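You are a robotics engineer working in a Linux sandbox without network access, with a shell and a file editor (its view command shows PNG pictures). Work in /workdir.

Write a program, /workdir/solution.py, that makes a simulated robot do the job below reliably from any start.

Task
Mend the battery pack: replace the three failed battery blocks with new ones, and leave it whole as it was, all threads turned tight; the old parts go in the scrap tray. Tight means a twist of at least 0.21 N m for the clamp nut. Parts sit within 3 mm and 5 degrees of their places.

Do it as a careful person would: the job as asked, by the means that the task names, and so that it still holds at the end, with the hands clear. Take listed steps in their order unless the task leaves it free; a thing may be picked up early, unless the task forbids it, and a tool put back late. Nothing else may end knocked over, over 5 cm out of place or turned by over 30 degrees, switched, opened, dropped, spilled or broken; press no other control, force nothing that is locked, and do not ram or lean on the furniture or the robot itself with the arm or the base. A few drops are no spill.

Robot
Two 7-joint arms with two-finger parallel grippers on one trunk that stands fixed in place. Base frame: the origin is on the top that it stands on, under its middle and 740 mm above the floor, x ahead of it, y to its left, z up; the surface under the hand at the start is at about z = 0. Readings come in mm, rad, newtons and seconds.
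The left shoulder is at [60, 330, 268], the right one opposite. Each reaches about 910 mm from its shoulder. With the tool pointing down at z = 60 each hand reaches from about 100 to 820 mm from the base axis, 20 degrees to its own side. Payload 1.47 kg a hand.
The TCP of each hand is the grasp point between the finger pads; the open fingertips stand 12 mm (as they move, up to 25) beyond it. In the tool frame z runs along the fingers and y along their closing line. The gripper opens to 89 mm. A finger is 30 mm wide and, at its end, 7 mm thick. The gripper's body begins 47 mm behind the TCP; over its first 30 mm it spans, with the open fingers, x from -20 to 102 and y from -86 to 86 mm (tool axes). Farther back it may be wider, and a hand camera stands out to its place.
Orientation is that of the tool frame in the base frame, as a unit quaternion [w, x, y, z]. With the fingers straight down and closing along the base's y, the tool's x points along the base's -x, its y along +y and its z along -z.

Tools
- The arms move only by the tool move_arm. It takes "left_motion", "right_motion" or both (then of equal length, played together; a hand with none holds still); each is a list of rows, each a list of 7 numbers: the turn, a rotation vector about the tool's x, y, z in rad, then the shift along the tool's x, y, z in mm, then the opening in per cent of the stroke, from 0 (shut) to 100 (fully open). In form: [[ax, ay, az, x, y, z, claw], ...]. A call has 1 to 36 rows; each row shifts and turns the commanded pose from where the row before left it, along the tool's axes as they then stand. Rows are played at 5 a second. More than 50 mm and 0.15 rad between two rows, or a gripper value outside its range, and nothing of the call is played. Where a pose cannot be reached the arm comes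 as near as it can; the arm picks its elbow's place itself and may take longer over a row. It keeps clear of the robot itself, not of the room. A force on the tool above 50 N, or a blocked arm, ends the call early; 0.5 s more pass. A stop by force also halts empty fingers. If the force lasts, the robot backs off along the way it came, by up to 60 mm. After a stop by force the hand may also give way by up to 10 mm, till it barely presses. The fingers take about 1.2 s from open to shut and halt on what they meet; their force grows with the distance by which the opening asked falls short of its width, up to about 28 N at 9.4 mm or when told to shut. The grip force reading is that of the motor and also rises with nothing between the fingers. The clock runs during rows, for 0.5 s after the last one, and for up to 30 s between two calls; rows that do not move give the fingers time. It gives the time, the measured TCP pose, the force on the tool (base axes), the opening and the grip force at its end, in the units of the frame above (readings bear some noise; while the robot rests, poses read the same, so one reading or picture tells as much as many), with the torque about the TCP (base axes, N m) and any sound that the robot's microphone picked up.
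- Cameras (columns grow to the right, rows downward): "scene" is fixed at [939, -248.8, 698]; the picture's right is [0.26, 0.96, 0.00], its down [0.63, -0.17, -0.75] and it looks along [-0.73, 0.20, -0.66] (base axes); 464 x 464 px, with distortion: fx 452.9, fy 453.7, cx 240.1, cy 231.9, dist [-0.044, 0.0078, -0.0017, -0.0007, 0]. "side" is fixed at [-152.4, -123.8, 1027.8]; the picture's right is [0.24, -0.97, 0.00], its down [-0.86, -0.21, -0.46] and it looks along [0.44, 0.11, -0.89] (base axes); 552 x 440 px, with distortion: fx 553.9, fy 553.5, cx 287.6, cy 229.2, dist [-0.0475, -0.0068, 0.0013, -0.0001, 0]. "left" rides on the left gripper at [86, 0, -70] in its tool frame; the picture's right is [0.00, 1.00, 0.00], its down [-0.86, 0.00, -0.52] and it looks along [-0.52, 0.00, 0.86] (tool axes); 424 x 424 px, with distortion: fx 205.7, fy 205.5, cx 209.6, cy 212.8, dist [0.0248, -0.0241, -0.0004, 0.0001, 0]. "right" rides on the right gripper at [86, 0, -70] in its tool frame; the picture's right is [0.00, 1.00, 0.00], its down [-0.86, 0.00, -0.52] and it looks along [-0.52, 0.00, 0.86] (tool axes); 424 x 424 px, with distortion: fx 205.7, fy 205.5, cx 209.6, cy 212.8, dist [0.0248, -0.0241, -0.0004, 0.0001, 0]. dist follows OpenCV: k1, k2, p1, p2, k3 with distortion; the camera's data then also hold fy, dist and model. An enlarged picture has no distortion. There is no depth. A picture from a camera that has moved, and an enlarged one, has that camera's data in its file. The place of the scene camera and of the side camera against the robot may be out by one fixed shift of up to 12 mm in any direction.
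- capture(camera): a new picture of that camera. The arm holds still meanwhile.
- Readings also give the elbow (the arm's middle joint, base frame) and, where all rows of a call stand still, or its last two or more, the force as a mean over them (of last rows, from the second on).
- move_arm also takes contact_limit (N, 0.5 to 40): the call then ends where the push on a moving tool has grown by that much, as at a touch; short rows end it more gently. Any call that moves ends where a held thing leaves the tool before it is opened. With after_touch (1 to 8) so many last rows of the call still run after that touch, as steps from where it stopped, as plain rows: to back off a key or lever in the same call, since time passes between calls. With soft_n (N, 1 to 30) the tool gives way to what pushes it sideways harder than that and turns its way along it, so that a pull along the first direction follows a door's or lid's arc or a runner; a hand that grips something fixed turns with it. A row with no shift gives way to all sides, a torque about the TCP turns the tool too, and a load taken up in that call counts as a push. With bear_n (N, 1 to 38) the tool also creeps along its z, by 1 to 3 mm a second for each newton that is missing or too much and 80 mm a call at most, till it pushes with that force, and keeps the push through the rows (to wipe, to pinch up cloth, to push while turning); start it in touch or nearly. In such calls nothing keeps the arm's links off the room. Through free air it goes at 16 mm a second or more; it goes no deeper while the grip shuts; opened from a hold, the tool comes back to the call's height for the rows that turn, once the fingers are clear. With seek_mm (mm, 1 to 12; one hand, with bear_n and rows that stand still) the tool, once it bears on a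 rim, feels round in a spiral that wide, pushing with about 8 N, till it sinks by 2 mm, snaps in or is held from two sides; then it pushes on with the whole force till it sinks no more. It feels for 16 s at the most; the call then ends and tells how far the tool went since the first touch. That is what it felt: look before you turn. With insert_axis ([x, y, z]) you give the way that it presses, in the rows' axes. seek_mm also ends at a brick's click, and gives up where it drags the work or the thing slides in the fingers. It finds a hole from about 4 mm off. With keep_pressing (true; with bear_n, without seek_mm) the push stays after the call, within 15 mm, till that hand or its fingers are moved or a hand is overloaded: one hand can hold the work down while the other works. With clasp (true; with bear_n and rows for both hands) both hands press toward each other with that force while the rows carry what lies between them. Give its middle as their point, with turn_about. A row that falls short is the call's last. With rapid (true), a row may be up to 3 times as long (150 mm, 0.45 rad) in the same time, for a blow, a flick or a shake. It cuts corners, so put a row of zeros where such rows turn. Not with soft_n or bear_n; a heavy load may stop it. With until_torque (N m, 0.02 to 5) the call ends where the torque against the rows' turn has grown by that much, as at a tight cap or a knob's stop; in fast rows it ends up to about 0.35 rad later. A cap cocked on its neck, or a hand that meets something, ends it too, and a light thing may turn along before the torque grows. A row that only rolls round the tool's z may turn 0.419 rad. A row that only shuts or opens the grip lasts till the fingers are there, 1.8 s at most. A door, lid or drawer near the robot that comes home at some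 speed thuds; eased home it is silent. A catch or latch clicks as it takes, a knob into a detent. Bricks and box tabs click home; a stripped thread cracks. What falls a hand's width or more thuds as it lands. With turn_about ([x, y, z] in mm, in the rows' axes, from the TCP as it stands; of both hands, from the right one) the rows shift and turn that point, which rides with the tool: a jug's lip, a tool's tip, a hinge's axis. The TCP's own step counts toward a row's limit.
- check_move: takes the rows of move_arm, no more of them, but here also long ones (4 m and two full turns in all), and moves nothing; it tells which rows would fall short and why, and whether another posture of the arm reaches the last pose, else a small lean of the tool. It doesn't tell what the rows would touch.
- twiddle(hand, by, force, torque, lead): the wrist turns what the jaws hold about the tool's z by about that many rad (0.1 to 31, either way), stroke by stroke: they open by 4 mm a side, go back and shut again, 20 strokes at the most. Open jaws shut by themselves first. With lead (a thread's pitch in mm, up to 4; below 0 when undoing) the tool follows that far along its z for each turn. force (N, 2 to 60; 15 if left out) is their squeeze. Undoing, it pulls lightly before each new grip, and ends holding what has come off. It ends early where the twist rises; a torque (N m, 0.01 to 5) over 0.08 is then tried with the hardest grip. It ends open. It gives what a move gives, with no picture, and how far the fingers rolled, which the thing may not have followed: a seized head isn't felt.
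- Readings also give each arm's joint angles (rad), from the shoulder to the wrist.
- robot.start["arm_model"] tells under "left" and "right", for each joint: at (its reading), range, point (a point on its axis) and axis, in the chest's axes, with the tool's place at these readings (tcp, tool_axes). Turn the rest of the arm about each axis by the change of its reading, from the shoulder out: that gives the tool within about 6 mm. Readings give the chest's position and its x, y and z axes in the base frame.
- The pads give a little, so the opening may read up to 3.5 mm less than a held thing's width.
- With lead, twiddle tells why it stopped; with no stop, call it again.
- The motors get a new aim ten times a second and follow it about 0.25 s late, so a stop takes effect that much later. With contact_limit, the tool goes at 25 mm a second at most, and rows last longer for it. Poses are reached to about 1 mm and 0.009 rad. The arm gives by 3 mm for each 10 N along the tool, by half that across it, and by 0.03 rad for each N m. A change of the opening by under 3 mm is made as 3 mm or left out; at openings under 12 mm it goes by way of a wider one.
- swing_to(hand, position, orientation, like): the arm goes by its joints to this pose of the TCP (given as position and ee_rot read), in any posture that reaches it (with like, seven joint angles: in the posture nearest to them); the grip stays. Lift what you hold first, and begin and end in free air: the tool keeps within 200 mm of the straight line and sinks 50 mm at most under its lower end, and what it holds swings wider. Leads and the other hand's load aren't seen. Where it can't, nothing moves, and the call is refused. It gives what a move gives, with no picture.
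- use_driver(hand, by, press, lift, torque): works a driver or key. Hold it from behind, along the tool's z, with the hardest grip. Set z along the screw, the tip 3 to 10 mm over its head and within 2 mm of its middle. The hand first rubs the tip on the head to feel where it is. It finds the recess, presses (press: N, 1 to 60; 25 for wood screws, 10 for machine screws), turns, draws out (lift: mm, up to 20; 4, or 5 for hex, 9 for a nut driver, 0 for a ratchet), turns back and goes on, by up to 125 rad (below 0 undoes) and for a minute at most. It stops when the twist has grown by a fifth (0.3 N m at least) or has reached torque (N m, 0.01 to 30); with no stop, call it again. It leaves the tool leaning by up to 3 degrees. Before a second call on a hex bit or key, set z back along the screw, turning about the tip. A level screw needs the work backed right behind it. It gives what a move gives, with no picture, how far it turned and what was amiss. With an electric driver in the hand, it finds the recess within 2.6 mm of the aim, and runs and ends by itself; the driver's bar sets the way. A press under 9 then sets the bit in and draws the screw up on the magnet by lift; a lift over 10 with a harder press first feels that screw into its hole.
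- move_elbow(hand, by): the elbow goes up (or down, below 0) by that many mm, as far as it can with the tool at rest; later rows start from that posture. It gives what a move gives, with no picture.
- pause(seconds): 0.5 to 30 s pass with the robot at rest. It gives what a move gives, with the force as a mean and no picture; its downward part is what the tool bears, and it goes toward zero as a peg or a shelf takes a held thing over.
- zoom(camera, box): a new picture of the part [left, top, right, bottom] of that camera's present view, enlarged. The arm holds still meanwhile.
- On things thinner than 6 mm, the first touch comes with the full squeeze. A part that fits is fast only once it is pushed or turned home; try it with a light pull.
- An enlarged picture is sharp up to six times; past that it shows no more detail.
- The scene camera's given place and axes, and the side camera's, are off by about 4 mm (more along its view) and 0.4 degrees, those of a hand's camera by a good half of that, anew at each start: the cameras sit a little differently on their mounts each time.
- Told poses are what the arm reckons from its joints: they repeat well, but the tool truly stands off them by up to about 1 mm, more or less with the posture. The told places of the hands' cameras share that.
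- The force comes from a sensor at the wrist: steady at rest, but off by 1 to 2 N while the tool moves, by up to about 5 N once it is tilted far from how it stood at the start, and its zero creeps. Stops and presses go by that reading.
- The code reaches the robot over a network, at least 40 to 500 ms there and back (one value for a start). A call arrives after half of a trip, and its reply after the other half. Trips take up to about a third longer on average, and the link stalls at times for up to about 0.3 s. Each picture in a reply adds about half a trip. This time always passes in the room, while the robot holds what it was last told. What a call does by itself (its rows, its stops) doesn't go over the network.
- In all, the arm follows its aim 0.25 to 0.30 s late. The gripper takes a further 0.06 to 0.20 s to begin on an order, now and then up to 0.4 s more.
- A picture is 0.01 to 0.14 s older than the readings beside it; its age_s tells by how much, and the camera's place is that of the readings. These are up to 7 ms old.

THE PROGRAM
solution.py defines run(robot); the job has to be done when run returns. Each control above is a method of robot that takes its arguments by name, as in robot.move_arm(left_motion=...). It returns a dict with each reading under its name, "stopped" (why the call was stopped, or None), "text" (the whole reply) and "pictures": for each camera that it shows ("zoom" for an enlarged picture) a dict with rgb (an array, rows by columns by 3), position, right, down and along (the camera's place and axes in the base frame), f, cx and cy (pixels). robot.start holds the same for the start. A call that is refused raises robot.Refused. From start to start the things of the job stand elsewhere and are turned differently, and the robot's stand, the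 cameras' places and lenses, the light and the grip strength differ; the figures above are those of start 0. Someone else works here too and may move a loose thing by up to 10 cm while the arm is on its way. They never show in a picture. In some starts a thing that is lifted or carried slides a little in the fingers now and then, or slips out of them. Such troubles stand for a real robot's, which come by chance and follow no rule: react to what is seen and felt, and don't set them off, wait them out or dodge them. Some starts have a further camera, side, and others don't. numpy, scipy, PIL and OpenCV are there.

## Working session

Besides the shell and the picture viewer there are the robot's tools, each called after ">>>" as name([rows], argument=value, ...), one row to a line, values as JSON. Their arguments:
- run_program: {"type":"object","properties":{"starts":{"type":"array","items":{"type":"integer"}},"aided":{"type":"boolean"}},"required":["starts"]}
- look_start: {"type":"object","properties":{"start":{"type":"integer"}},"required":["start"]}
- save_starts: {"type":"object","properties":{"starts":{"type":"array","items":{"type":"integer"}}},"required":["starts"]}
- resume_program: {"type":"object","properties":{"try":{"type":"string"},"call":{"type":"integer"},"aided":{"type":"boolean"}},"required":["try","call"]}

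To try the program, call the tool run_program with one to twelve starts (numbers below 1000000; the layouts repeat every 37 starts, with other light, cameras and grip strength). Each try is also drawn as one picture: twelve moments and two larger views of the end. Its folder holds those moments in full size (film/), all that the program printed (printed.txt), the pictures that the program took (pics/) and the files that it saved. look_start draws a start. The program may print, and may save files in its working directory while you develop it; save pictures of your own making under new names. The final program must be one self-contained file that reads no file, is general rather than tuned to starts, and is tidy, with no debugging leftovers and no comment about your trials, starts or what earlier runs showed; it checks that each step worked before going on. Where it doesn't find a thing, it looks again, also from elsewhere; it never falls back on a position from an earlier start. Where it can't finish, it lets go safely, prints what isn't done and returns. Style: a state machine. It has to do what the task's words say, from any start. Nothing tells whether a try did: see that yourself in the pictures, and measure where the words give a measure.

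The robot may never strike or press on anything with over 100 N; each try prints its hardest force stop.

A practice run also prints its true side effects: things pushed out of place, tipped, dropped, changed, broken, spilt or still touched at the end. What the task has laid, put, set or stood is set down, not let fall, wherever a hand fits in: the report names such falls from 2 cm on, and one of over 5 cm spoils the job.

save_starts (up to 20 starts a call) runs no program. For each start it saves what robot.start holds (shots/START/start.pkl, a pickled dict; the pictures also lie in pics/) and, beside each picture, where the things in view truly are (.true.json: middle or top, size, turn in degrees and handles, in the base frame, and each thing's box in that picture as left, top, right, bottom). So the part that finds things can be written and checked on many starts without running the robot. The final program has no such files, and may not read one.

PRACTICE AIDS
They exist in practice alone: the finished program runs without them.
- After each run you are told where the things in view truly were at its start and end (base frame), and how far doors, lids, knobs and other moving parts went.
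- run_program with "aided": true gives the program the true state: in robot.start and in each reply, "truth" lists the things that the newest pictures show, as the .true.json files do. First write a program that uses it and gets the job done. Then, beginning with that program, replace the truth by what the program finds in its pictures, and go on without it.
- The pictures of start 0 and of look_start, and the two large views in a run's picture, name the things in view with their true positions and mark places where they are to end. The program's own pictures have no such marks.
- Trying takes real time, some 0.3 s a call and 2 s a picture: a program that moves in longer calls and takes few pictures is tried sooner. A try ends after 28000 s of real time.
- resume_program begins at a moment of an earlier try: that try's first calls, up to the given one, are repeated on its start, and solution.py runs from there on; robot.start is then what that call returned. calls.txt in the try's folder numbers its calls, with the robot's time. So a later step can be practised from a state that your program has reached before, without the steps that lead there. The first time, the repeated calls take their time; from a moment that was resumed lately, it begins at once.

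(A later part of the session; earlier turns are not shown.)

```bash
cd /workdir && cat src/d_arm.py src/e_bench.py
```

```text
# ---------------------------------------------------------------- moving

class Trouble(Exception):
    """A step did not go as it should."""


class Arm:
    """One arm with its gripper and camera. It keeps track of the commanded pose, since rows are relative to it."""

    STROKE = 88.8       # mm of opening at 100 per cent
    WRIST = 145.0       # degrees that the last joint is turned either way when screwing

    def __init__(self, robot, side):
        self.robot, self.side = robot, side
        self.sign = 1 if side == 'left' else -1
        self.readings = dict(robot.start)
        self.shoulder = np.array(robot.start['arm_model'][side]['point'][0][:2])
        self.lens = View(robot.start['pictures'][side])
        self.camera_on_tool = inv(self.pose) @ self.lens.told
        self.mount = np.eye(4)          # correction of the camera's told place
        self.pack = None                # the pack's pose as this arm reckons it
        self.parked = False
        self.aim, self.landings = self.pose, 0
        self.opening = self.width
        self.load, self.held = None, None   # the part in the fingers and its pose in the tool frame

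    def read(self, name):
        return self.readings[f'{self.side}_{name}']

    @property
    def pose(self):
        w, x, y, z = self.read('ee_rot')
        T = np.eye(4)
        T[:3, :3] = Rotation.from_quat([x, y, z, w]).as_matrix()
        T[:3, 3] = self.read('position')
        return T

    @property
    def width(self):
        return float(self.read('width'))

    @property
    def force(self):
        return np.array(self.readings.get(f'{self.side}_mean force', self.read('ft_force')), float)

    @property
    def wrist(self):
        return np.degrees(self.read('joint angles')[6])

    def polar(self, T):
        offset = T[:2, 3] - self.shoulder
        return np.linalg.norm(offset), np.degrees(np.arctan2(offset[1], offset[0]))

    def winding(self, T):
        """How far the wrist is turned from its lower stop with the tool at T; it cannot pass 0 or 360."""
        return (self.sign * (heading(T) - self.polar(T)[1]) + 5) % 360 - 5

    def upright(self, x, y, z, winding):
        """The tool pointing down at a place, with the wrist wound so far."""
        return pose(x, y, z, self.polar(pose(x, y))[1] + self.sign * winding) @ DOWN

    def hull(self):
        """Points on the hand and on what it holds, in the tool frame."""
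        points = gripper_points(max(self.width, self.opening))
        if self.load is None:
            return points
        length, width, _ = self.load.model.size
        return np.r_[points, apply(self.held, outline((-length / 2, length / 2), (-width / 2, width / 2), 0))]

    # -- paths

    def line(self, target, step=40.0, start=None):
        """Poses in a straight line to a target that is turned but little."""
        start = self.aim if start is None else start
        whole = untwist(inv(start) @ target)
        count = int(max(np.linalg.norm(whole[:3]) / step, np.linalg.norm(whole[3:]) / 8) + 0.999)
        return [start @ twist(whole * k / count) for k in range(1, count + 1)]

    def sweep(self, start, end, turning):
        """Poses from start to end that keep off the shoulder and the wrist's stops.

        The hand turns during the stretch of the way given as turning.
        """
        share = np.linspace(0, 1, 401)[:, None]
        points = start[:3, 3] + share * (end[:3, 3] - start[:3, 3])
        offsets = points[:, :2] - self.shoulder
        radius = np.linalg.norm(offsets, axis=1, keepdims=True)
        least = np.minimum(radius[0] + share * (radius[-1] - radius[0]), 260)
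        points[:, :2] = self.shoulder + offsets * np.maximum(least / radius, 1)
        w0, w1 = self.wrist + 180 + wrap(self.winding(start) - self.wrist - 180), self.winding(end)
        lean0, lean1 = (untwist(inv(pose(yaw=heading(T)) @ DOWN) @ T)[3:] for T in (start, end))
        turn = ramp(share, *turning)
        bearing = np.degrees(np.unwrap(np.arctan2(offsets[:, 1], offsets[:, 0])))[:, None]
        path = np.c_[points, bearing + self.sign * (w0 + turn * (w1 - w0)), lean0 + turn * (lean1 - lean0)]
        steps = np.diff(path, axis=0)
        effort = np.maximum(np.linalg.norm(steps[:, :3], axis=1) / 42, np.linalg.norm(steps[:, 3:], axis=1) / 8)
        effort = np.r_[0, np.cumsum(effort + 1e-9)]
        marks = np.linspace(0, effort[-1], int(effort[-1]) + 2)[1:]
        return [pose(*p[:4]) @ DOWN @ twist([0, 0, 0, *p[4:]])
                for p in np.transpose([np.interp(marks, effort, column) for column in path.T])]

    def progress(self, poses):
        """The pose on a path that is nearest to the measured one: there a stop leaves the commanded pose."""
        nearest = []
        for a, b in zip(poses, poses[1:]):
            row, done = untwist(inv(a) @ b), untwist(inv(a) @ self.pose)
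            part = row * np.clip(row @ done / (row @ row + 1e-9), -1, 1)
            nearest.append((np.linalg.norm(done - part), a @ twist(part)))
        return min(nearest, key=lambda pair: pair[0])[1]

    def rows(self, poses, start=None):
        claw = min(100.0, 100 * self.opening / self.STROKE)
        steps = [untwist(inv(a) @ b) for a, b in zip([self.aim if start is None else start] + poses, poses)]
        return [[round(float(v), 6) for v in (*np.radians(s[3:]), *s[:3], claw)] for s in steps]

    def reaches(self, poses):
        """Whether the arm can follow these poses from where it is."""
        stride = len(poses) // 36 + 1
        rows = self.rows(poses[(len(poses) - 1) % stride::stride])
        return 'fall short' not in self.robot.check_move(**{self.side + '_motion': rows})['text']

    # -- motions

    def play(self, poses, **options):
        """Moves through the poses. Tells whether a limit among the options ended the move early."""
        for first in range(0, len(poses), 36):
            chunk = poses[first:first + 36]
            reply = self.robot.move_arm(**{self.side + '_motion': self.rows(chunk)}, **options)
            self.readings, self.parked = reply, False
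            short = 'out of reach' in reply['text'] or reply['stopped'] and not options
            if short:
                self.aim, self.landings = self.pose, 0
            else:
                self.aim = self.progress([self.aim] + chunk) if reply['stopped'] else chunk[-1]
            if self.load is not None and self.width < self.load.model.grasp.width - 6:
                part, self.load = self.load, None
                part.place = 'unknown'
                raise Trouble(f'the {part.name} slipped out of the fingers')
            if short:
                raise Trouble(f'the {self.side} arm did not get there')
            if reply['stopped']:
                return True
        return False

    def fly(self, poses):
        """Moves through free air, where the measured pose tells how well the commanded one is known."""
        if poses:
            self.play(poses)
            self.landings += 1
            error = untwist(inv(self.aim) @ self.pose)
            self.aim = self.aim @ twist(error / (1 if abs(error).max() > 2.5 else min(self.landings, 6)))

    def feel(self, target, limit, step=8.0):
        """Moves in a line until the push grows by limit N; tells whether it did."""
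        return self.play(self.line(target, step), contact_limit=limit)

    def rest(self):
        self.play([self.aim] * 3)

    def heard(self, sound):
        return any(sound in line for line in self.readings['text'].splitlines() if 'heard' in line)

    def set_fingers(self, opening):
        self.opening = opening
        self.play([self.aim])

    def room(self, way):
        """Degrees that the wrist can still turn clockwise (way 1) or back (way -1), as seen from above."""
        return self.WRIST + self.sign * way * self.wrist

    def spin(self, start, axis, angle, lead=0.0, step=23.5, **options):
        """Turns clockwise from a pose about an upright axis, sinking by lead a turn.

        Gives the angle turned, and whether a limit ended the turn.
        """
        wrist, pivot = self.wrist, pose(*axis)
        poses = [pivot @ pose(z=-lead * a / 360, yaw=-a) @ inv(pivot) @ start
                 for a in np.linspace(0, angle, int(abs(angle) / step) + 2)]
        stopped = self.play(self.line(start, 5) + poses[1:], **options)
        rough = self.sign * (wrist - self.wrist)
        return rough + wrap(heading(start) - heading(self.pose) - rough), stopped

    # -- pictures

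    def look(self, focus=None, hide_load=True):
        """A picture from the hand's camera, enlarged round the points of focus if there are any."""
        height, width = self.lens.open.shape
        side = width
        if focus is not None:
            pixels = self.lens.project(focus, self.pose @ self.camera_on_tool @ self.mount)[0]
            low, high = pixels.min(0).clip(0, width), pixels.max(0).clip(0, width)
            side = int(max((high - low).max() * 1.1 + 24, width / 5.5))
        if side < 0.85 * width:
            left, top = (int(v) for v in ((low + high - side) / 2).clip(0, (width - side, height - side)))
            picture = self.robot.zoom(camera=self.side, box=[left, top, left + side, top + side])['pictures']['zoom']
        else:
            picture = self.robot.capture(camera=self.side)['pictures'][self.side]
        cover = gripper_solids(self.width)
        if self.load is not None and hide_load:
            cover.append(apply(self.held, corners(self.load.model) * (1.03, 1.15, 1)))
        return View(picture, self.mount, [apply(self.pose, solid) for solid in cover])



# ---------------------------------------------------------------- the bench

class Part:
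    """A thing on the bench. Its place is 'pack', 'table', 'tray', 'hand' or 'unknown'."""

    def __init__(self, name, model, home=None):
        self.name, self.model = name, model
        self.home = home                    # where it belongs, in the pack's frame
        self.place, self.pose = 'unknown', None
        self.arm, self.seat = None, None    # the arm that took it off the pack, and where it sat for that arm
        self.spot = None                    # room on the table that is kept for it
        self.fast = True                    # snapped home or turned tight

    def gap(self, points, at):
        """How far points lie outside its box, which reaches down to the table; below 0 inside."""
        length, width, height = self.model.size
        local = apply(inv(at), points)
        beyond = np.concatenate([abs(local[..., :2]) - (length / 2, width / 2), local[..., 2:] - height], -1)
        return np.linalg.norm(np.maximum(beyond, 0), axis=-1) + np.minimum(beyond.max(-1), 0)


class Bench:
    """What stands on the table, for keeping clear of it and for finding room."""

    CELL = 5.0

    def __init__(self, parts, arms):
        self.parts = parts
        self.columns = [((0, 0), 58)] + [(arm.shoulder, 66) for arm in arms]    # the robot's post and shoulders
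        self.floor = grid((350, 0), (350, 650), self.CELL, 0)
        self.bare = np.zeros(self.floor.shape[:2])          # distance to anything that is not table top
        self.front = np.full(self.floor.shape[1], 2000.0)   # the leaflet's foot, for each y

    def chart(self, views, pack):
        maps, _ = mosaic(views, ('table', 'white'), self.floor)
        x, y = self.floor[..., 0], self.floor[..., 1]
        self.bare = self.CELL * distance_transform_edt(np.pad(cv2.blur(maps['table'], (3, 3)) > 0.5, 1))[1:-1, 1:-1]
        paper = cv2.morphologyEx(np.uint8(maps['white'] > 0.5), cv2.MORPH_OPEN, np.ones((3, 7))) > 0
        paper &= (x > pack.pose[0, 3] + 75) & (abs(y) < 560)
        self.front = minimum_filter1d(np.where(paper, x, 2000.0).min(0), 11)

    def gap(self, points, *skip):
        """How far each point is from everything but the parts and places to skip."""
        x, y, z = np.moveaxis(points, -1, 0)
        gaps = [np.maximum(np.interp(y, self.floor[0, :, 1], self.front) + 0.4 * z - x, z - 280)]
        gaps += [np.hypot(x - at[0], y - at[1]) - radius for at, radius in self.columns]
        gaps += [part.gap(points, part.pose) for part in self.parts
                 if part not in skip and part.place not in (*skip, 'hand', 'unknown')]
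        return np.min(gaps, 0)

    def admits(self, arm, tool, opening, margin, *skip):
        """Whether the wrist can take a pose and the hand has room there."""
        return 20 < arm.winding(tool) < 335 and self.gap(apply(tool, gripper_points(opening)), *skip).min() > margin

    def free_spots(self, arm, part, grip):
        """Poses on the bare table to which an arm can bring a part, as (cost, pose); roomy and near ones first."""
        length, width, _ = part.model.size
        kept = [other.gap(self.floor, other.spot) for other in self.parts if other is not part and other.spot is not None]
        room = np.float32(np.min([self.bare, self.gap(self.floor), *kept], 0))
        x, y = np.moveaxis(self.floor[..., :2] - arm.shoulder, -1, 0)
        radius, offsets = np.hypot(x, y), grid((0, 0), (length / 2 + 10,) * 2, self.CELL, 0)
        spots = []
        for yaw in range(0, 360, 15):
            local = abs(offsets @ pose(yaw=yaw)[:3, :3])
            margin = cv2.erode(room, np.uint8((local[..., 0] <= length / 2) & (local[..., 1] <= width / 2)))
            winding = arm.sign * (yaw + heading(grip) - np.degrees(np.arctan2(y, x))) % 360
            cost = (np.linalg.norm(self.floor - part.pose[:3, 3], axis=-1) / 20 + abs(radius - 400) / 20
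                    + abs(winding - arm.winding(part.pose @ grip)) / 30 - np.minimum(margin, 50))
            usable = (margin > 12) & (radius > 235) & (radius < 600) & (abs(winding - 180) < 140)
            spots += [(cost[i, j], *self.floor[i, j], yaw) for i, j in np.argwhere(usable[::2, ::2]) * 2]
        for cost, *spot in sorted(spots):
            if self.admits(arm, pose(*spot) @ grip, part.model.grasp.opening, 15):
                yield cost, pose(*spot)

    def hover(self, arm, T):
        """The lowest pose above T from which the hand can move sideways."""
        points = apply(T, arm.hull())
        for lift in np.arange(max(SAFE_HEIGHT - points[:, 2].min(), 0), 300, 4):
            if self.gap(points + (0, 0, lift)).min() > 12:
                return raised(T, lift)
        raise Trouble('there is no room for the hand')

    def route(self, arm, target):
        """Poses to a target in free air: up as far as needed, across, and down."""
        hull, ends = arm.hull(), (arm.aim, target)
        lowest = max(max(T[2, 3], SAFE_HEIGHT + T[2, 3] - apply(T, hull)[:, 2].min()) for T in ends)
        for height, turning in product(np.arange(lowest, lowest + 330, 20), ((0, 1), (0, 0.4), (0.6, 1))):
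            start, end = (raised(T, height - T[2, 3]) for T in ends)
            way = arm.sweep(start, end, turning)
            if all(self.gap(apply(T, hull)).min() > 8 for T in way):
                return arm.line(start) + way + arm.line(target, start=end)
        raise Trouble(f'there is no way for the {arm.side} arm')
```

```bash
cd /workdir && cat src/f_job.py; cat dev/harness.py build.py dev/truthscene.py dev/fv.py
```

```text
# ---------------------------------------------------------------- handling

# How far each freedom of a pose may be off before a fit: x, y, z, roll, pitch, yaw.
STANDING, END_SEEN, IN_HAND = (5, 5, 0.01, 0.01, 0.01, 4), (0.1, 5, 0.7, 0.01, 0.01, 2), (0.1, 0.4, 3, 0.1, 0.2, 0.3)
# Shifts along and across a part, and turns, that are tried in turn when it does not go in.
NUDGES = ((0, 0, 0), (0, 0, 0), (1.4, 0, 0), (-1.4, 0, 0), (0, 1.4, 0), (0, -1.4, 0), (0, 0, 0.5), (0, 0, -0.5),
          (2, 2, 0), (-2, -2, 0), (2, -2, 0), (-2, 2, 0))
GOOD_FIT = 0.45


class Hands:
    """The skills that the steps of the job are made of. One arm works at a time; the other is parked."""

    def __init__(self, robot, parts):
        self.arms = [Arm(robot, side) for side in ('left', 'right')]
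        self.bench = Bench(parts, self.arms)

    def travel(self, target):
        self.arm.fly(self.bench.route(self.arm, target))

    def approach(self, T):
        self.travel(self.bench.hover(self.arm, T))

    def rise(self):
        self.arm.play(self.arm.line(self.bench.hover(self.arm, self.arm.aim), 12))

    def park(self, arm):
        if not arm.parked:
            self.arm = arm
            self.travel(arm.upright(330, arm.sign * 500, 380, np.clip(arm.winding(arm.aim), 60, 300)))
            arm.parked = True

    def use(self, arm):
        self.park(self.arms[arm is self.arms[0]])
        self.arm = arm

    def nearest(self, T):
        return min(self.arms, key=lambda arm: arm.polar(T)[0])

    def can_go(self, T):
        """Whether the working arm gets to a pose, coming from above."""
        above = self.bench.hover(self.arm, T)
        return self.arm.reaches(self.bench.route(self.arm, above) + self.arm.line(T, 20, above))

    def descend(self, target, slack, overshoot=0.0):
        """Goes straight down to a pose, feeling its way; tells whether it came within slack mm of it."""
        arm = self.arm
        arm.fly(arm.line(raised(target, arm.aim[2, 3] - target[2, 3])))
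        for limit in (4, 9):
            arm.feel(raised(target, -overshoot), limit)
            if arm.pose[2, 3] < target[2, 3] + slack:
                return True
        return False

    # -- finding

    def find(self, views, parts, centre, half):
        """Places parts of one kind on the table, where the views show such a thing that is not yet known."""
        model, missing = parts[0].model, list(parts)
        for score, T in detect(views, model, centre, half, 2.5 if model.grasp else 4.0, count=len(parts) + 6):
            if missing and score > 0.6 and self.bench.gap(raised(T, 2)[:3, 3], *missing) > 0:
                part = missing.pop(0)
                part.place, part.pose = 'table', T
        return not missing

    def sight(self, part, spread=STANDING):
        """Looks at a part where it is thought to be and refines its pose; tells whether it is there."""
        view = self.arm.look(apply(part.pose, corners(part.model)))
        T, _, quality = fit([view], part.model, part.pose, spread)
        if quality > GOOD_FIT:
            part.pose = levelled(T, part.pose[2, 3])
        return quality > GOOD_FIT

    def look_round(self, part):
        """Looks from higher up for a part that is no longer where it was."""
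        arm, centre = self.arm, part.pose[:2, 3]
        self.rise()
        self.travel(levelled(arm.aim, 300) @ DOWN)
        if not self.find([arm.look()], [part], centre, (140, 140)):
            part.place = 'unknown'
            raise Trouble(f'the {part.name} is not where it was')

    # -- taking

    def grasps(self, part, arms):
        """Ways to take a part, the best first, as (arm, tool pose in the part's frame, opening, whether it is plain)."""
        height, width, opening = part.model.grasp
        loose = part.place != 'pack'
        flips = range(0, 360, 30 if part.model is NUT else 180)
        shifts = (0, -0.2, 0.2) if loose and part.model is not NUT else (0,)
        leans = (0, -15, 15, -30, 30, -45, 45) if loose and height > 50 else (0,)
        openings = (opening, width + 5) if loose else (SLOT_OPENING if height > 50 else opening,)
        ways = []
        for arm, flip, shift, lean, gape in product(arms, flips, shifts, leans, openings):
            grip = pose(shift * part.model.size[0], 0, height, flip) @ DOWN @ pose(pitch=lean)
            tool = part.pose @ grip
            points, radius = apply(tool, gripper_points(gape)), arm.polar(tool)[0]
            skip = (part,) if loose else ('pack',)
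            if radius > 720 or points[:, 2].min() < 1 or not self.bench.admits(arm, tool, gape, 3, *skip, 'table'):
                continue
            cost = (abs(radius - 400) / 30 + abs(arm.winding(tool) - arm.winding(arm.aim)) / 60 + (opening - gape) / 2
                    + 4 * max(10 - self.bench.gap(points, *skip).min(), 0) + 30 * bool(shift or lean) + abs(lean) / 3)
            ways.append((cost, arm, grip, gape, not (shift or lean)))
        return [way[1:] for way in sorted(ways, key=lambda way: way[0])]

    def close_in(self, part, grip):
        """Lowers the open fingers round a part, looking on the way; tells whether it stayed where it was."""
        (length, _, height), planned = part.model.size, part.pose
        loose, long = part.place != 'pack', length > 200
        self.approach(part.pose @ grip @ pose(x=length / 2 - 90 if long else 0))    # with the near end in view
        there = self.sight(part) or not loose
        above = height + 8 + fingertip(self.arm.opening) - part.model.grasp.height
        for lift in (above, 0) if loose and height < 50 else (0,):
            if there and np.linalg.norm((part.pose - planned)[:3, 3]) > 12:
                self.rise()
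                return False
            there = (there and self.descend(raised(part.pose @ grip, lift), 2.5)
                     and (not loose or self.sight(part, END_SEEN if long else STANDING)))
        if not there:
            self.look_round(part) if loose else self.rise()
        return there

    def reach_for(self, part, arms, suits=lambda arm, grip: True):
        """Brings open fingers round a part, following it if it is moved.

        Tells whether the grip is a plain one that suits what is to come.
        """
        for _ in range(5):
            ways = [(plain and suits(arm, grip), arm, grip, opening) for arm, grip, opening, plain in self.grasps(part, arms)]
            for good, arm, grip, opening in ways[:40]:
                self.use(arm)
                arm.opening = opening
                if self.can_go(part.pose @ grip):
                    break
            else:
                raise Trouble(f'no hand gets to the {part.name}')
            if self.close_in(part, grip):
                return good
        raise Trouble(f'the fingers do not get round the {part.name}')

    def grip(self, part):
        self.arm.set_fingers(0)
        if abs(self.arm.width - part.model.grasp.width) > 3.5:
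            raise Trouble(f'the fingers did not close on the {part.name}')

    def take_up(self, part):
        """Counts the part between the fingers as held. They centre it and square it up."""
        arm = self.arm
        held = inv(arm.pose) @ part.pose
        turn = wrap(heading(arm.pose) - heading(part.pose), 180 if part.model.period == 360 else 360)
        arm.load, arm.held, part.place = part, pose(y=-held[1, 3]) @ held @ pose(yaw=turn), 'hand'

    def pick(self, part, arms, suits=lambda arm, grip: True):
        """Takes a part up. If it lies so that it cannot be held as needed, it is first moved to a better spot."""
        for _ in range(3):
            good = self.reach_for(part, arms, suits)
            self.grip(part)
            self.take_up(part)
            self.rise()
            if good:
                return
            self.put_aside()
        raise Trouble(f'the {part.name} cannot be held as needed')

    def measure_load(self):
        """Sees how the load sits in the fingers, in which it may have slid or tipped."""
        arm = self.arm
        model, pads = arm.load.model, pose(z=arm.load.model.grasp.height - 15)
        view = arm.look(apply(arm.pose @ arm.held, corners(model)), hide_load=False)
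        model = model._replace(marks=placed(model.marks, inv(pads)))
        fits = [fit([view], model, raised(arm.pose @ arm.held @ pads, -drop), IN_HAND, (4, 2, 1, 1))
                for drop in (0, 4, 8, 12)]
        T, _, quality = fits[np.argmax([result[2] - 0.02 * k for k, result in enumerate(fits)])]
        if quality > GOOD_FIT:
            arm.held = inv(arm.pose) @ T @ inv(pads)

    # -- placing

    def let_go(self, place, height, opening):
        arm, part = self.arm, self.arm.load
        arm.load, part.place, part.pose = None, place, levelled(arm.pose @ arm.held, height)
        arm.set_fingers(opening)

    def bring_over(self, spots):
        """Carries the load over the first of the spots that the arm gets to, and gives that spot."""
        for spot in islice(spots, 30):
            if self.can_go(spot @ inv(self.arm.held)):
                self.approach(spot @ inv(self.arm.held))
                return spot
        raise Trouble(f'there is no room for the {self.arm.load.name}')

    def set_down(self, spot, place):
        """Stands the load on a spot that the hand is over, and checks that it stays there."""
        part = self.arm.load
        self.measure_load()
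        if not self.descend(spot @ inv(self.arm.held), 4, overshoot=6):
            self.bench.bare[np.linalg.norm(self.bench.floor - spot[:3, 3], axis=-1) < 40] = 0
            raise Trouble(f'the {part.name} met something on its way down')
        self.let_go(place, spot[2, 3], part.model.grasp.opening)
        self.rise()
        if not self.sight(part):
            self.look_round(part)

    def put_aside(self):
        arm, part = self.arm, self.arm.load
        spot = self.bring_over(spot for _, spot in self.bench.free_spots(arm, part, inv(arm.held)))
        part.spot = None
        self.set_down(spot, 'table')

    def insert(self, goal, slack, holds=lambda: True):
        """Brings the load down into its seat, trying round it while it does not go in."""
        for x, y, yaw in NUDGES:
            self.approach(goal @ inv(self.arm.held))
            self.measure_load()
            if self.descend(goal @ pose(x, y, 0, yaw) @ inv(self.arm.held), slack, overshoot=5) and holds():
                return
            self.rise()
        raise Trouble(f'the {self.arm.load.name} does not go into its place')

    # -- threads

    def stroke(self, nut, way, **options):
        """Takes a fresh grip on a nut and turns it clockwise (way 1) or back (way -1) as far as the wrist goes."""
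        arm, axis = self.arm, nut.pose[:2, 3]
        if arm.opening < NUT.grasp.width:
            arm.set_fingers(NUT.grasp.width + 9)
        start = pose(*axis, nut.pose[2, 3] + NUT.grasp.height, heading(arm.aim)) @ DOWN
        arm.spin(start, axis, -way * max(arm.room(-way), 0))
        self.grip(nut)
        turned, stopped = arm.spin(arm.aim, axis, way * arm.room(way), THREAD, **options)
        nut.pose = raised(nut.pose, -turned * THREAD / 360)
        return turned, stopped

    def on_thread(self):
        """Tries the nut in the fingers with a light pull; if it comes off, it stays lifted."""
        arm, before = self.arm, self.arm.aim
        if not arm.feel(raised(before, 6), 5, 1.5):
            return False
        arm.play([before])
        return True


# ---------------------------------------------------------------- the job

class State(Enum):
    SURVEY = auto()
    CALIBRATE = auto()
    MAKE_ROOM = auto()
    UNDO_NUT = auto()
    LIFT_BAR = auto()
    READ_BLOCKS = auto()
    SCRAP_BLOCK = auto()
    FIT_BLOCK = auto()
    FIT_BAR = auto()
    PRESS_BAR = auto()
    START_NUT = auto()
    TIGHTEN_NUT = auto()
    RECOVER = auto()
    FINISH = auto()


class Job(Hands):
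    """The state machine. Each state is a method of the same name; what comes next follows from where the parts are."""

    SETBACKS = 6
    TORQUE = 0.3
    VIEWPOINTS = ((240, 200, 36), (430, 330, 200), (400, 150, 120), (300, 480, 290))   # x, y to the own side, winding

    def __init__(self, robot):
        self.pack, self.tray = Part('pack', PACK), Part('scrap tray', TRAY)
        self.nuts = [Part('clamp nut', NUT, pose(0, y, NUT_SEAT)) for y in (-STUD, STUD)]
        self.clamp = Part('clamp bar', CLAMP_BAR, CLAMP_SEAT)
        self.bus_bars = [Part('red bus bar', RED_BAR, RED_SEAT), Part('black bus bar', BLACK_BAR, BLACK_SEAT)]
        self.spares = [Part('new block', NEW_BLOCK) for _ in range(3)]
        self.failed = []
        self.parts = [self.pack, self.tray, *self.spares, self.clamp, *self.bus_bars, *self.nuts]
        super().__init__(robot, self.parts)

    def empty_slots(self):
        filled = [block.home for block in self.spares if block.place == 'pack']
        return [block.home for block in self.failed if not any(block.home is home for home in filled)]

    def to_do(self):
        """The states that are still to come, in their order, each with what it works on."""
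        if any(part.place == 'unknown' for part in self.parts):
            yield State.SURVEY, None
        yield from ((State.CALIBRATE, arm) for arm in self.arms if arm.pack is None)
        if any(nut.arm is None for nut in self.nuts):
            yield State.MAKE_ROOM, None
        if not self.failed or self.empty_slots():
            yield from ((State.UNDO_NUT, nut) for nut in self.nuts if nut.place == 'pack')
            yield from ((State.LIFT_BAR, bar) for bar in (self.clamp, *self.bus_bars) if bar.place == 'pack')
        if not self.failed:
            yield State.READ_BLOCKS, None
        yield from ((State.SCRAP_BLOCK, block) for block in self.failed if block.place != 'tray')
        yield from ((State.FIT_BLOCK, home) for home in self.empty_slots())
        for bar in (*self.bus_bars, self.clamp):
            if bar.place != 'pack':
                yield State.FIT_BAR, bar
            if not bar.fast:
                yield State.PRESS_BAR, bar
        yield from ((State.START_NUT, nut) for nut in self.nuts if nut.place != 'pack')
        yield from ((State.TIGHTEN_NUT, nut) for nut in self.nuts[::-1] if not nut.fast)

    def run(self, refused):
        state, subject, setbacks = State.SURVEY, None, 0
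        while state is not State.FINISH:
            try:
                getattr(self, state.name.lower())(subject)
                state, subject = next(self.to_do(), (State.FINISH, None))
            except (Trouble, refused) as trouble:
                print(f'{state.name}: {trouble}')
                setbacks += 1
                state = State.RECOVER if setbacks <= self.SETBACKS else State.FINISH
        self.finish(refused)

    # -- looking

    def survey(self, _):
        """Looks over the table with both hands, from more and more sides, until every part is found."""
        views = []
        for x, y, winding in self.VIEWPOINTS:
< truncated lines 326-424 >
...ck':
            block.pose = arm.pack @ block.home
        self.pick(block, [arm])
        for _ in range(4):
            before = self.tray.pose
            spots = [before @ pose(x, 0, 4, yaw) for x in (-66, 66, 0) for yaw in (-90, 90)]
            spot = self.bring_over(spot for spot in spots
                                   if self.bench.admits(arm, spot @ inv(arm.held), 46, 6, self.tray)
                                   and self.bench.gap(spot[:3, 3], self.tray) > 20)
            if not self.sight(self.tray):
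                self.look_round(self.tray)
            if np.linalg.norm((self.tray.pose - before)[:3, 3]) < 10:
                return self.set_down(spot, 'tray')
            for other in self.failed:
                if other.place == 'tray':
                    other.pose = self.tray.pose @ inv(before) @ other.pose
        raise Trouble('the scrap tray does not stay put')

    # -- putting together

    def fit_block(self, home):
        def suits(arm, grip):
            return self.bench.admits(arm, arm.pack @ home @ grip, SLOT_OPENING, 8, 'pack')

        block = min((block for block in self.spares if block.place == 'table'),
                    key=lambda block: abs(self.nearest(block.pose).polar(block.pose)[0] - 400))
        self.pick(block, self.arms, suits)
        self.insert(self.arm.pack @ home, 12)
        self.let_go('pack', FLOOR, SLOT_OPENING)
        block.home = home
        self.rise()
        if not self.sight(block):
            raise Trouble('the new block does not stand right in the pack')

    def fit_bar(self, bar):
        self.pick(bar, [bar.arm])
        rest = 0 if bar is self.clamp else BAR_REST - BAR_SEAT
        self.insert(raised(bar.seat, rest), 2.2)
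        self.let_go('pack', bar.home[2, 3] + rest, bar.model.grasp.opening)
        self.rise()

    def press_bar(self, bar):
        """Pushes on the handle with shut fingers until the bar snaps home, giving way to sideways forces."""
        arm = bar.arm
        self.use(arm)
        arm.set_fingers(0)
        handle = levelled(bar.seat, BAR_SEAT + bar.model.size[2] + fingertip(0)) @ DOWN
        self.approach(handle)
        arm.rest()
        idle = arm.force
        arm.feel(raised(handle, -3), 4)
        touch, push = arm.aim, np.zeros(3)
        for _ in range(16):
            arm.play([pose(*push[:2] / 9, -3 if push[2] < 15 else -1.5) @ arm.aim] * 3)
            push = arm.force - idle
            bar.fast = arm.heard('snap')
            if bar.fast or push[2] > 40:
                break
        arm.play(arm.line(touch, 5))
        self.rise()
        if not bar.fast:
            raise Trouble(f'the {bar.name} did not snap home')
        bar.pose = levelled(bar.pose, BAR_SEAT)

    def start_nut(self, nut):
        """Sets a nut on its stud and runs it down, but not yet so far that it could tip the clamp bar."""
        def caught():
            arm.spin(raised(arm.aim, -1.2), (arm.pose @ arm.held)[:2, 3], arm.room(1), THREAD)
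            return self.on_thread()

        arm = nut.arm
        self.pick(nut, [arm])
        self.insert(arm.upright(*nut.seat[:3, 3], 180 + arm.sign * Arm.WRIST) @ DOWN, 2, caught)
        height = (arm.pose @ arm.held)[2, 3]
        self.let_go('pack', height, NUT.grasp.width + 9)
        nut.pose = levelled(nut.seat, height)
        while nut.pose[2, 3] > NUT_SEAT + 1.6 * THREAD:
            if self.stroke(nut, 1, until_torque=self.TORQUE / 2)[1]:
                break
        arm.set_fingers(NUT.grasp.opening)
        self.rise()

    def tighten_nut(self, nut):
        """Turns a nut until, with a fresh grip, it bears the full twist and hardly moves."""
        arm = nut.arm
        self.use(arm)
        arm.opening = NUT.grasp.opening
        tool = arm.upright(*nut.pose[:2, 3], nut.pose[2, 3] + NUT.grasp.height, 180 + arm.sign * Arm.WRIST)
        self.approach(tool)
        if arm.feel(tool, 6):
            raise Trouble('the fingers do not get round the clamp nut')
        stopped, total = False, 0
        for _ in range(10):
            turned, stopped = self.stroke(nut, 1, until_torque=self.TORQUE, step=3 if stopped else 12)
            total += turned
            if stopped and turned < 20:
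                break
        else:
            raise Trouble('the clamp nut does not get tight')
        arm.set_fingers(NUT.grasp.opening)
        self.rise()
        nut.fast = True
        if total > 60:      # that may have eased the other one
            self.nuts[nut is self.nuts[0]].fast = False

    # -- ending

    def recover(self, _):
        """Frees the working hand: what it holds is put aside, else it opens a little and rises."""
        arm = self.arm
        if arm.load is None and arm.opening == 0:
            arm.set_fingers(arm.width + 3.5)
        self.rise()
        if arm.load is not None:
            self.put_aside()

    def finish(self, refused):
        try:
            self.recover(None)
            for arm in self.arms:
                self.park(arm)
        except (Trouble, refused) as trouble:
            print(f'FINISH: {trouble}')
        left = [state.name.lower().replace('_', ' ') for state, _ in self.to_do()]
        print('Not done: ' + ', '.join(left) if left else 'The pack is mended.')


def run(robot):
    Job(robot).run(robot.Refused)

# ======== dev harness (not part of the final program)
import pickle, os, sys, time, traceback
np.set_printoptions(precision=2, suppress=True, linewidth=220)
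LOG = open('log.txt', 'w')
def log(*a): print(*a, file=LOG, flush=True)
MODELS = {k: v for k, v in globals().items() if isinstance(v, Model)}
def mname(m): return next((k for k, v in MODELS.items() if v.pattern is m.pattern), '?')
TRUE_NAME = {'NEW_BLOCK': 'battery block', 'FAILED_BLOCK': 'failed battery block', 'RED_BAR': 'red bus bar', 'BLACK_BAR': 'black bus bar',
             'CLAMP_BAR': 'clamp bar', 'NUT': 'clamp nut', 'TRAY': 'scrap tray', 'PACK': 'clamp bar'}
class D: calls = CALL0; truth = None; pic = 0; clock = 0.0; job = None; last = {}
def yawp(T): return np.r_[T[:3, 3], heading(T)]
class Proxy:
    def __init__(s, r): s.r = r; s.start = r.start; s.Refused = r.Refused
    def __getattr__(s, name):
        f = getattr(s.r, name)
        def call(**kw):
            D.calls += 1
            try: r = f(**kw)
            except Exception as e: log('REFUSED', name, e); raise
            if r.get('truth') is not None and name in ('capture', 'zoom'): D.truth = r['truth']
            if name == 'move_arm':
                h = 'left' if 'left_motion' in kw else 'right'; rows = np.array(kw[h + '_motion']); D.clock = r['clock']; D.last = r
                ex = [l.replace('the force on the tool changed by as much as was asked; the commanded pose now lies on the row\'s line, as far along as the tool got', 'touch')[:170] for l in r['text'].split('\n') if not l.startswith(('left_', 'right_', 'chest', 'clock', 'stops so')) and 'joints allow' not in l]
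                q = r[h + '_ee_rot']; R = Rotation.from_quat([*q[1:], q[0]]).as_matrix(); o = {k: v for k, v in kw.items() if 'motion' not in k}
                log(f"{D.calls} {r['clock']:.1f} {h[0]} {sys._getframe(3).f_code.co_name}/{sys._getframe(2).f_code.co_name} n{len(rows)} {list(o.values()) or ''} p{r[h+'_position']} y{np.degrees(np.arctan2(-R[0,1],R[1,1])):.1f} j{np.degrees(r[h+'_joint angles'][6]):.0f}",
                    f"F{np.round(r.get(h+'_mean force', r[h+'_ft_force']),1)} T{r[h+'_ft_torque'][2]} w{r[h+'_width']}", *ex)
            elif name == 'check_move': log(D.calls, 'check', r['text'][:200])
            return r
        return call
def true_of(model, T):
    n = TRUE_NAME[mname(model)]
    if model is not MODELS[mname(model)]: model = MODELS[mname(model)]; T = T @ pose(z=15 - model.grasp.height)
    c = apply(T, (0, 0, 80 if model is PACK else model.size[2] / 2))
    ts = [t for t in D.truth or [] if t['name'] == n and 'centre' in t]
    if not ts: return None
    t = min(ts, key=lambda t: np.linalg.norm(np.array(t['centre']) - c))
    e = c - t['centre']; yw = t['yaw'] + (90 if 'block' in n or model is PACK or model is TRAY else 0)
    return f"err{e} dyaw{0 if model is NUT else wrap(heading(T) - yw, 360 if model is NEW_BLOCK else 180):.1f} tilt{t.get('tilt')}"
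_View = View.__init__
def view_init(s, picture, mount=np.eye(4), cover=()):
    _View(s, picture, mount, cover); D.pic += 1; s.n = D.pic
    p = {k: v for k, v in picture.items() if k != 'rgb'}; p['png'] = cv2.imencode('.png', picture['rgb'])[1]
    os.makedirs('v', exist_ok=True)
    a = D.job.arm if D.job else None
    pickle.dump(dict(pic=p, mount=mount, cover=list(cover), truth=D.truth, tool=a and a.pose, width=a and a.width, side=a and a.side), open(f'v/{D.pic:03d}.pkl', 'wb'))
View.__init__ = view_init
_fit = fit
FITS = []
def fit(views, model, T, spread, *a, **k):
    r = _fit(views, model, T, spread, *a, **k); who = sys._getframe(1).f_code.co_name
    if who == '<listcomp>': who = sys._getframe(2).f_code.co_name
    if who != 'measure_load' or r[2] > 0.4: log(f"   FIT {who} v{views[0].n} {mname(model)} q{r[2]:.2f} d{untwist(inv(T) @ r[0])}", true_of(model, r[0]) or '', f"mount{untwist(r[1])}" if model is PACK else '')
    FITS.append(dict(who=who, views=[v.n for v in views], model=mname(model), prior=T, spread=spread, args=a, result=r[0], q=r[2])); pickle.dump(FITS, open('fits.pkl', 'wb'))
    return r
_detect = detect
def detect(views, model, *a, **k):
    r = _detect(views, model, *a, **k)
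    log(f"   DETECT v{views[0].n} {mname(model)}", [(round(float(s), 2), *np.round(yawp(T)[[0, 1, 3]]).astype(int).tolist()) for s, T in r[:6]])
    return r
_rise = Hands.measure_load
def measure_load(s):
    h = s.arm.held; _rise(s); log('   HELD', untwist(s.arm.held @ DOWN), 'change', untwist(inv(h) @ s.arm.held))
Hands.measure_load = measure_load
class P(pickle.Pickler):
    def persistent_id(s, o):
        if isinstance(o, Proxy): return 'robot'
        if isinstance(o, Model): return mname(o)
        if isinstance(o, type) and o in (Job, Arm, Part, Bench, View): return o.__name__
class U(pickle.Unpickler):
    def persistent_load(s, k): return D.robot if k == 'robot' else globals()[k]
def wrap_state(name):
    f = getattr(Job, name)
    def g(s, subject):
        if sys._getframe(1).f_code.co_name == 'run':
            log(f"=== {name} {getattr(subject, 'name', getattr(subject, 'side', ''))} call {D.calls} t {D.clock:.0f}")
            P(open(f'state_{D.calls}.pkl', 'wb')).dump(s)
            if STOP and name in STOP: raise KeyboardInterrupt
        try: return f(s, subject)
        except Trouble as e: log('!!! TROUBLE', name, e); raise
    setattr(Job, name, g)
for st in State:
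    if st.name not in ('FINISH', 'DONE'): wrap_state(st.name.lower())
def run(robot):
    D.robot = Proxy(robot); D.truth = robot.start.get('truth')
    if RESUME:
        job = U(open(RESUME, 'rb')).load(); D.job = job
        first = next(job.to_do()); sv = job.survey
        def once(_): job.__dict__.pop('survey')
        job.survey = once
    else: job = Job(D.robot); D.job = job
    try:
        if 'experiment' in globals(): experiment(job)
        else: job.run(robot.Refused)
    except KeyboardInterrupt: print('stopped')
    except Exception: log(traceback.format_exc()); print(traceback.format_exc()[-600:])
    print(f'clock {D.clock:.0f} calls {D.calls}')
import sys,glob,argparse
ap=argparse.ArgumentParser(); ap.add_argument('--dev',action='store_true'); ap.add_argument('--resume'); ap.add_argument('--stop',default=''); ap.add_argument('--extra'); a=ap.parse_args()
s=''.join(open(f).read() for f in sorted(glob.glob('/workdir/src/*.py')))
if a.dev:
    call=int(a.resume.split('_')[-1][:-4]) if a.resume else 0
    s+=f"\nRESUME={('/workdir/'+a.resume) if a.resume else None!r}; CALL0={call}; STOP={a.stop.split(',') if a.stop else None!r}\n"+open('/workdir/dev/harness.py').read()
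    if a.extra: s+='\n'+open(a.extra).read()
compile(s,'solution.py','exec'); open('/workdir/solution.py','w').write(s); print(len(s.splitlines()),'lines')
from fv import *
import json
TM={'battery block':NEW_BLOCK,'failed battery block':FAILED_BLOCK,'red bus bar':RED_BAR,'black bus bar':BLACK_BAR,'clamp bar':CLAMP_BAR,'clamp nut':NUT,'scrap tray':TRAY}
def things_of(truth,pack=None):
    out=[]
    for t in truth:
        if t['name'] in TM and 'centre' in t and t.get('tilt',0)<5:
            m=TM[t['name']]; c=t['centre']; out.append((m,pose(c[0],c[1],c[2]-m.half[2],t['yaw']+(90 if 'block' in t['name'] or m is TRAY else 0))))
        if t['name']=='battery cradle': pack=pose(*t['centre'][:2],0,t['yaw']+90)
    if pack is not None: out.append((PACK,pack))
    return out
def render(v,things,step=1):
    h,w=v.open.shape; px=np.stack(np.meshgrid(np.arange(0,w,step),np.arange(0,h,step)),-1).reshape(-1,2)
    rays=np.c_[(px-v.centre)/v.focal,np.ones(len(px))]@v.camera[:3,:3].T; o=v.camera[:3,3]
    d=np.where(rays[:,2]<0,-o[2]/rays[:,2],np.inf); m=np.zeros(len(d))
    for model,T in things:
        n,k=model.cast(apply(inv(T),o),rays@T[:3,:3]); m=np.where(n<d,k,m); d=np.minimum(n,d)
    return d.reshape(h//step,-1),m.reshape(h//step,-1).astype(int)
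def overlay(v,things,s=1):
    d,m=render(v,things); im=v.rgb[:,:,::-1].astype(np.uint8).copy()
    e=(np.diff(m,axis=0,append=0)!=0)|(np.diff(m,axis=1,append=0)!=0)|(abs(np.diff(d,axis=0,append=0))>6)|(abs(np.diff(d,axis=1,append=0))>6)
    im[e]=im[e]*0.4+np.array([255,255,0])*0.6; return im
COL=np.array([[90,110,60],[128,128,128],[0,0,255],[0,128,255],[0,230,230],[0,255,0]],np.float32)
def classes(v): return sum(v.material(n)[...,None]*c for n,c in zip(MATERIALS,COL)).clip(0,255).astype(np.uint8)
"""offline: reload views / fits of a run"""
import sys,pickle,glob
sys.path.insert(0,'/workdir'); sys.path.insert(0,'/workdir/dev')
from viz import *
def view(run,n):
    d=pickle.load(open(f'/workdir/runs/{run}/v/{n:03d}.pkl','rb')); p=dict(d['pic']); p['rgb']=cv2.imdecode(p['png'],1)
    v=View(p,d['mount'],d['cover']); v.d=d; return v
def fits(run): return pickle.load(open(f'/workdir/runs/{run}/fits.pkl','rb'))
def show(v,model,T,s=2,span=1):
    im=draw(v,[],s); e=find_edges(v,v.camera,model,T,span)
    px=v.project(apply(T,e[:,:3]))[0]; size=np.linalg.norm(e[:,5:7],axis=1); miss=((px-e[:,3:5])*e[:,5:7]).sum(1)
    ok=(e[:,7]>0)&(abs(miss)<0.5+0.6*size)
    for p,o in zip(px,ok): cv2.circle(im,tuple((((p+0.5)*s-0.5)*16).astype(int)),20,(255,255,0) if o else (255,0,255),-1,cv2.LINE_AA,4)
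    return im
if __name__=='__main__':
    ims=[];lab=[]
    for a in sys.argv[3:]:
        run,ns=a.split(':')
        for n in map(int,ns.split(',')):
            v=view(run,n); F=[f for f in fits(run) if f['views']==[n]]
            if F:
                f=F[0]; ims.append(show(v,globals()[f['model']],f['result'],float(sys.argv[2]))); lab.append(f"{run} v{n} q{f['q']:.2f}")
            else: ims.append(draw(v,[],float(sys.argv[2]))); lab.append(f'{run} v{n}')
    mont(ims,'/workdir/tmp/m.png',int(sys.argv[1]),1,lab)
```

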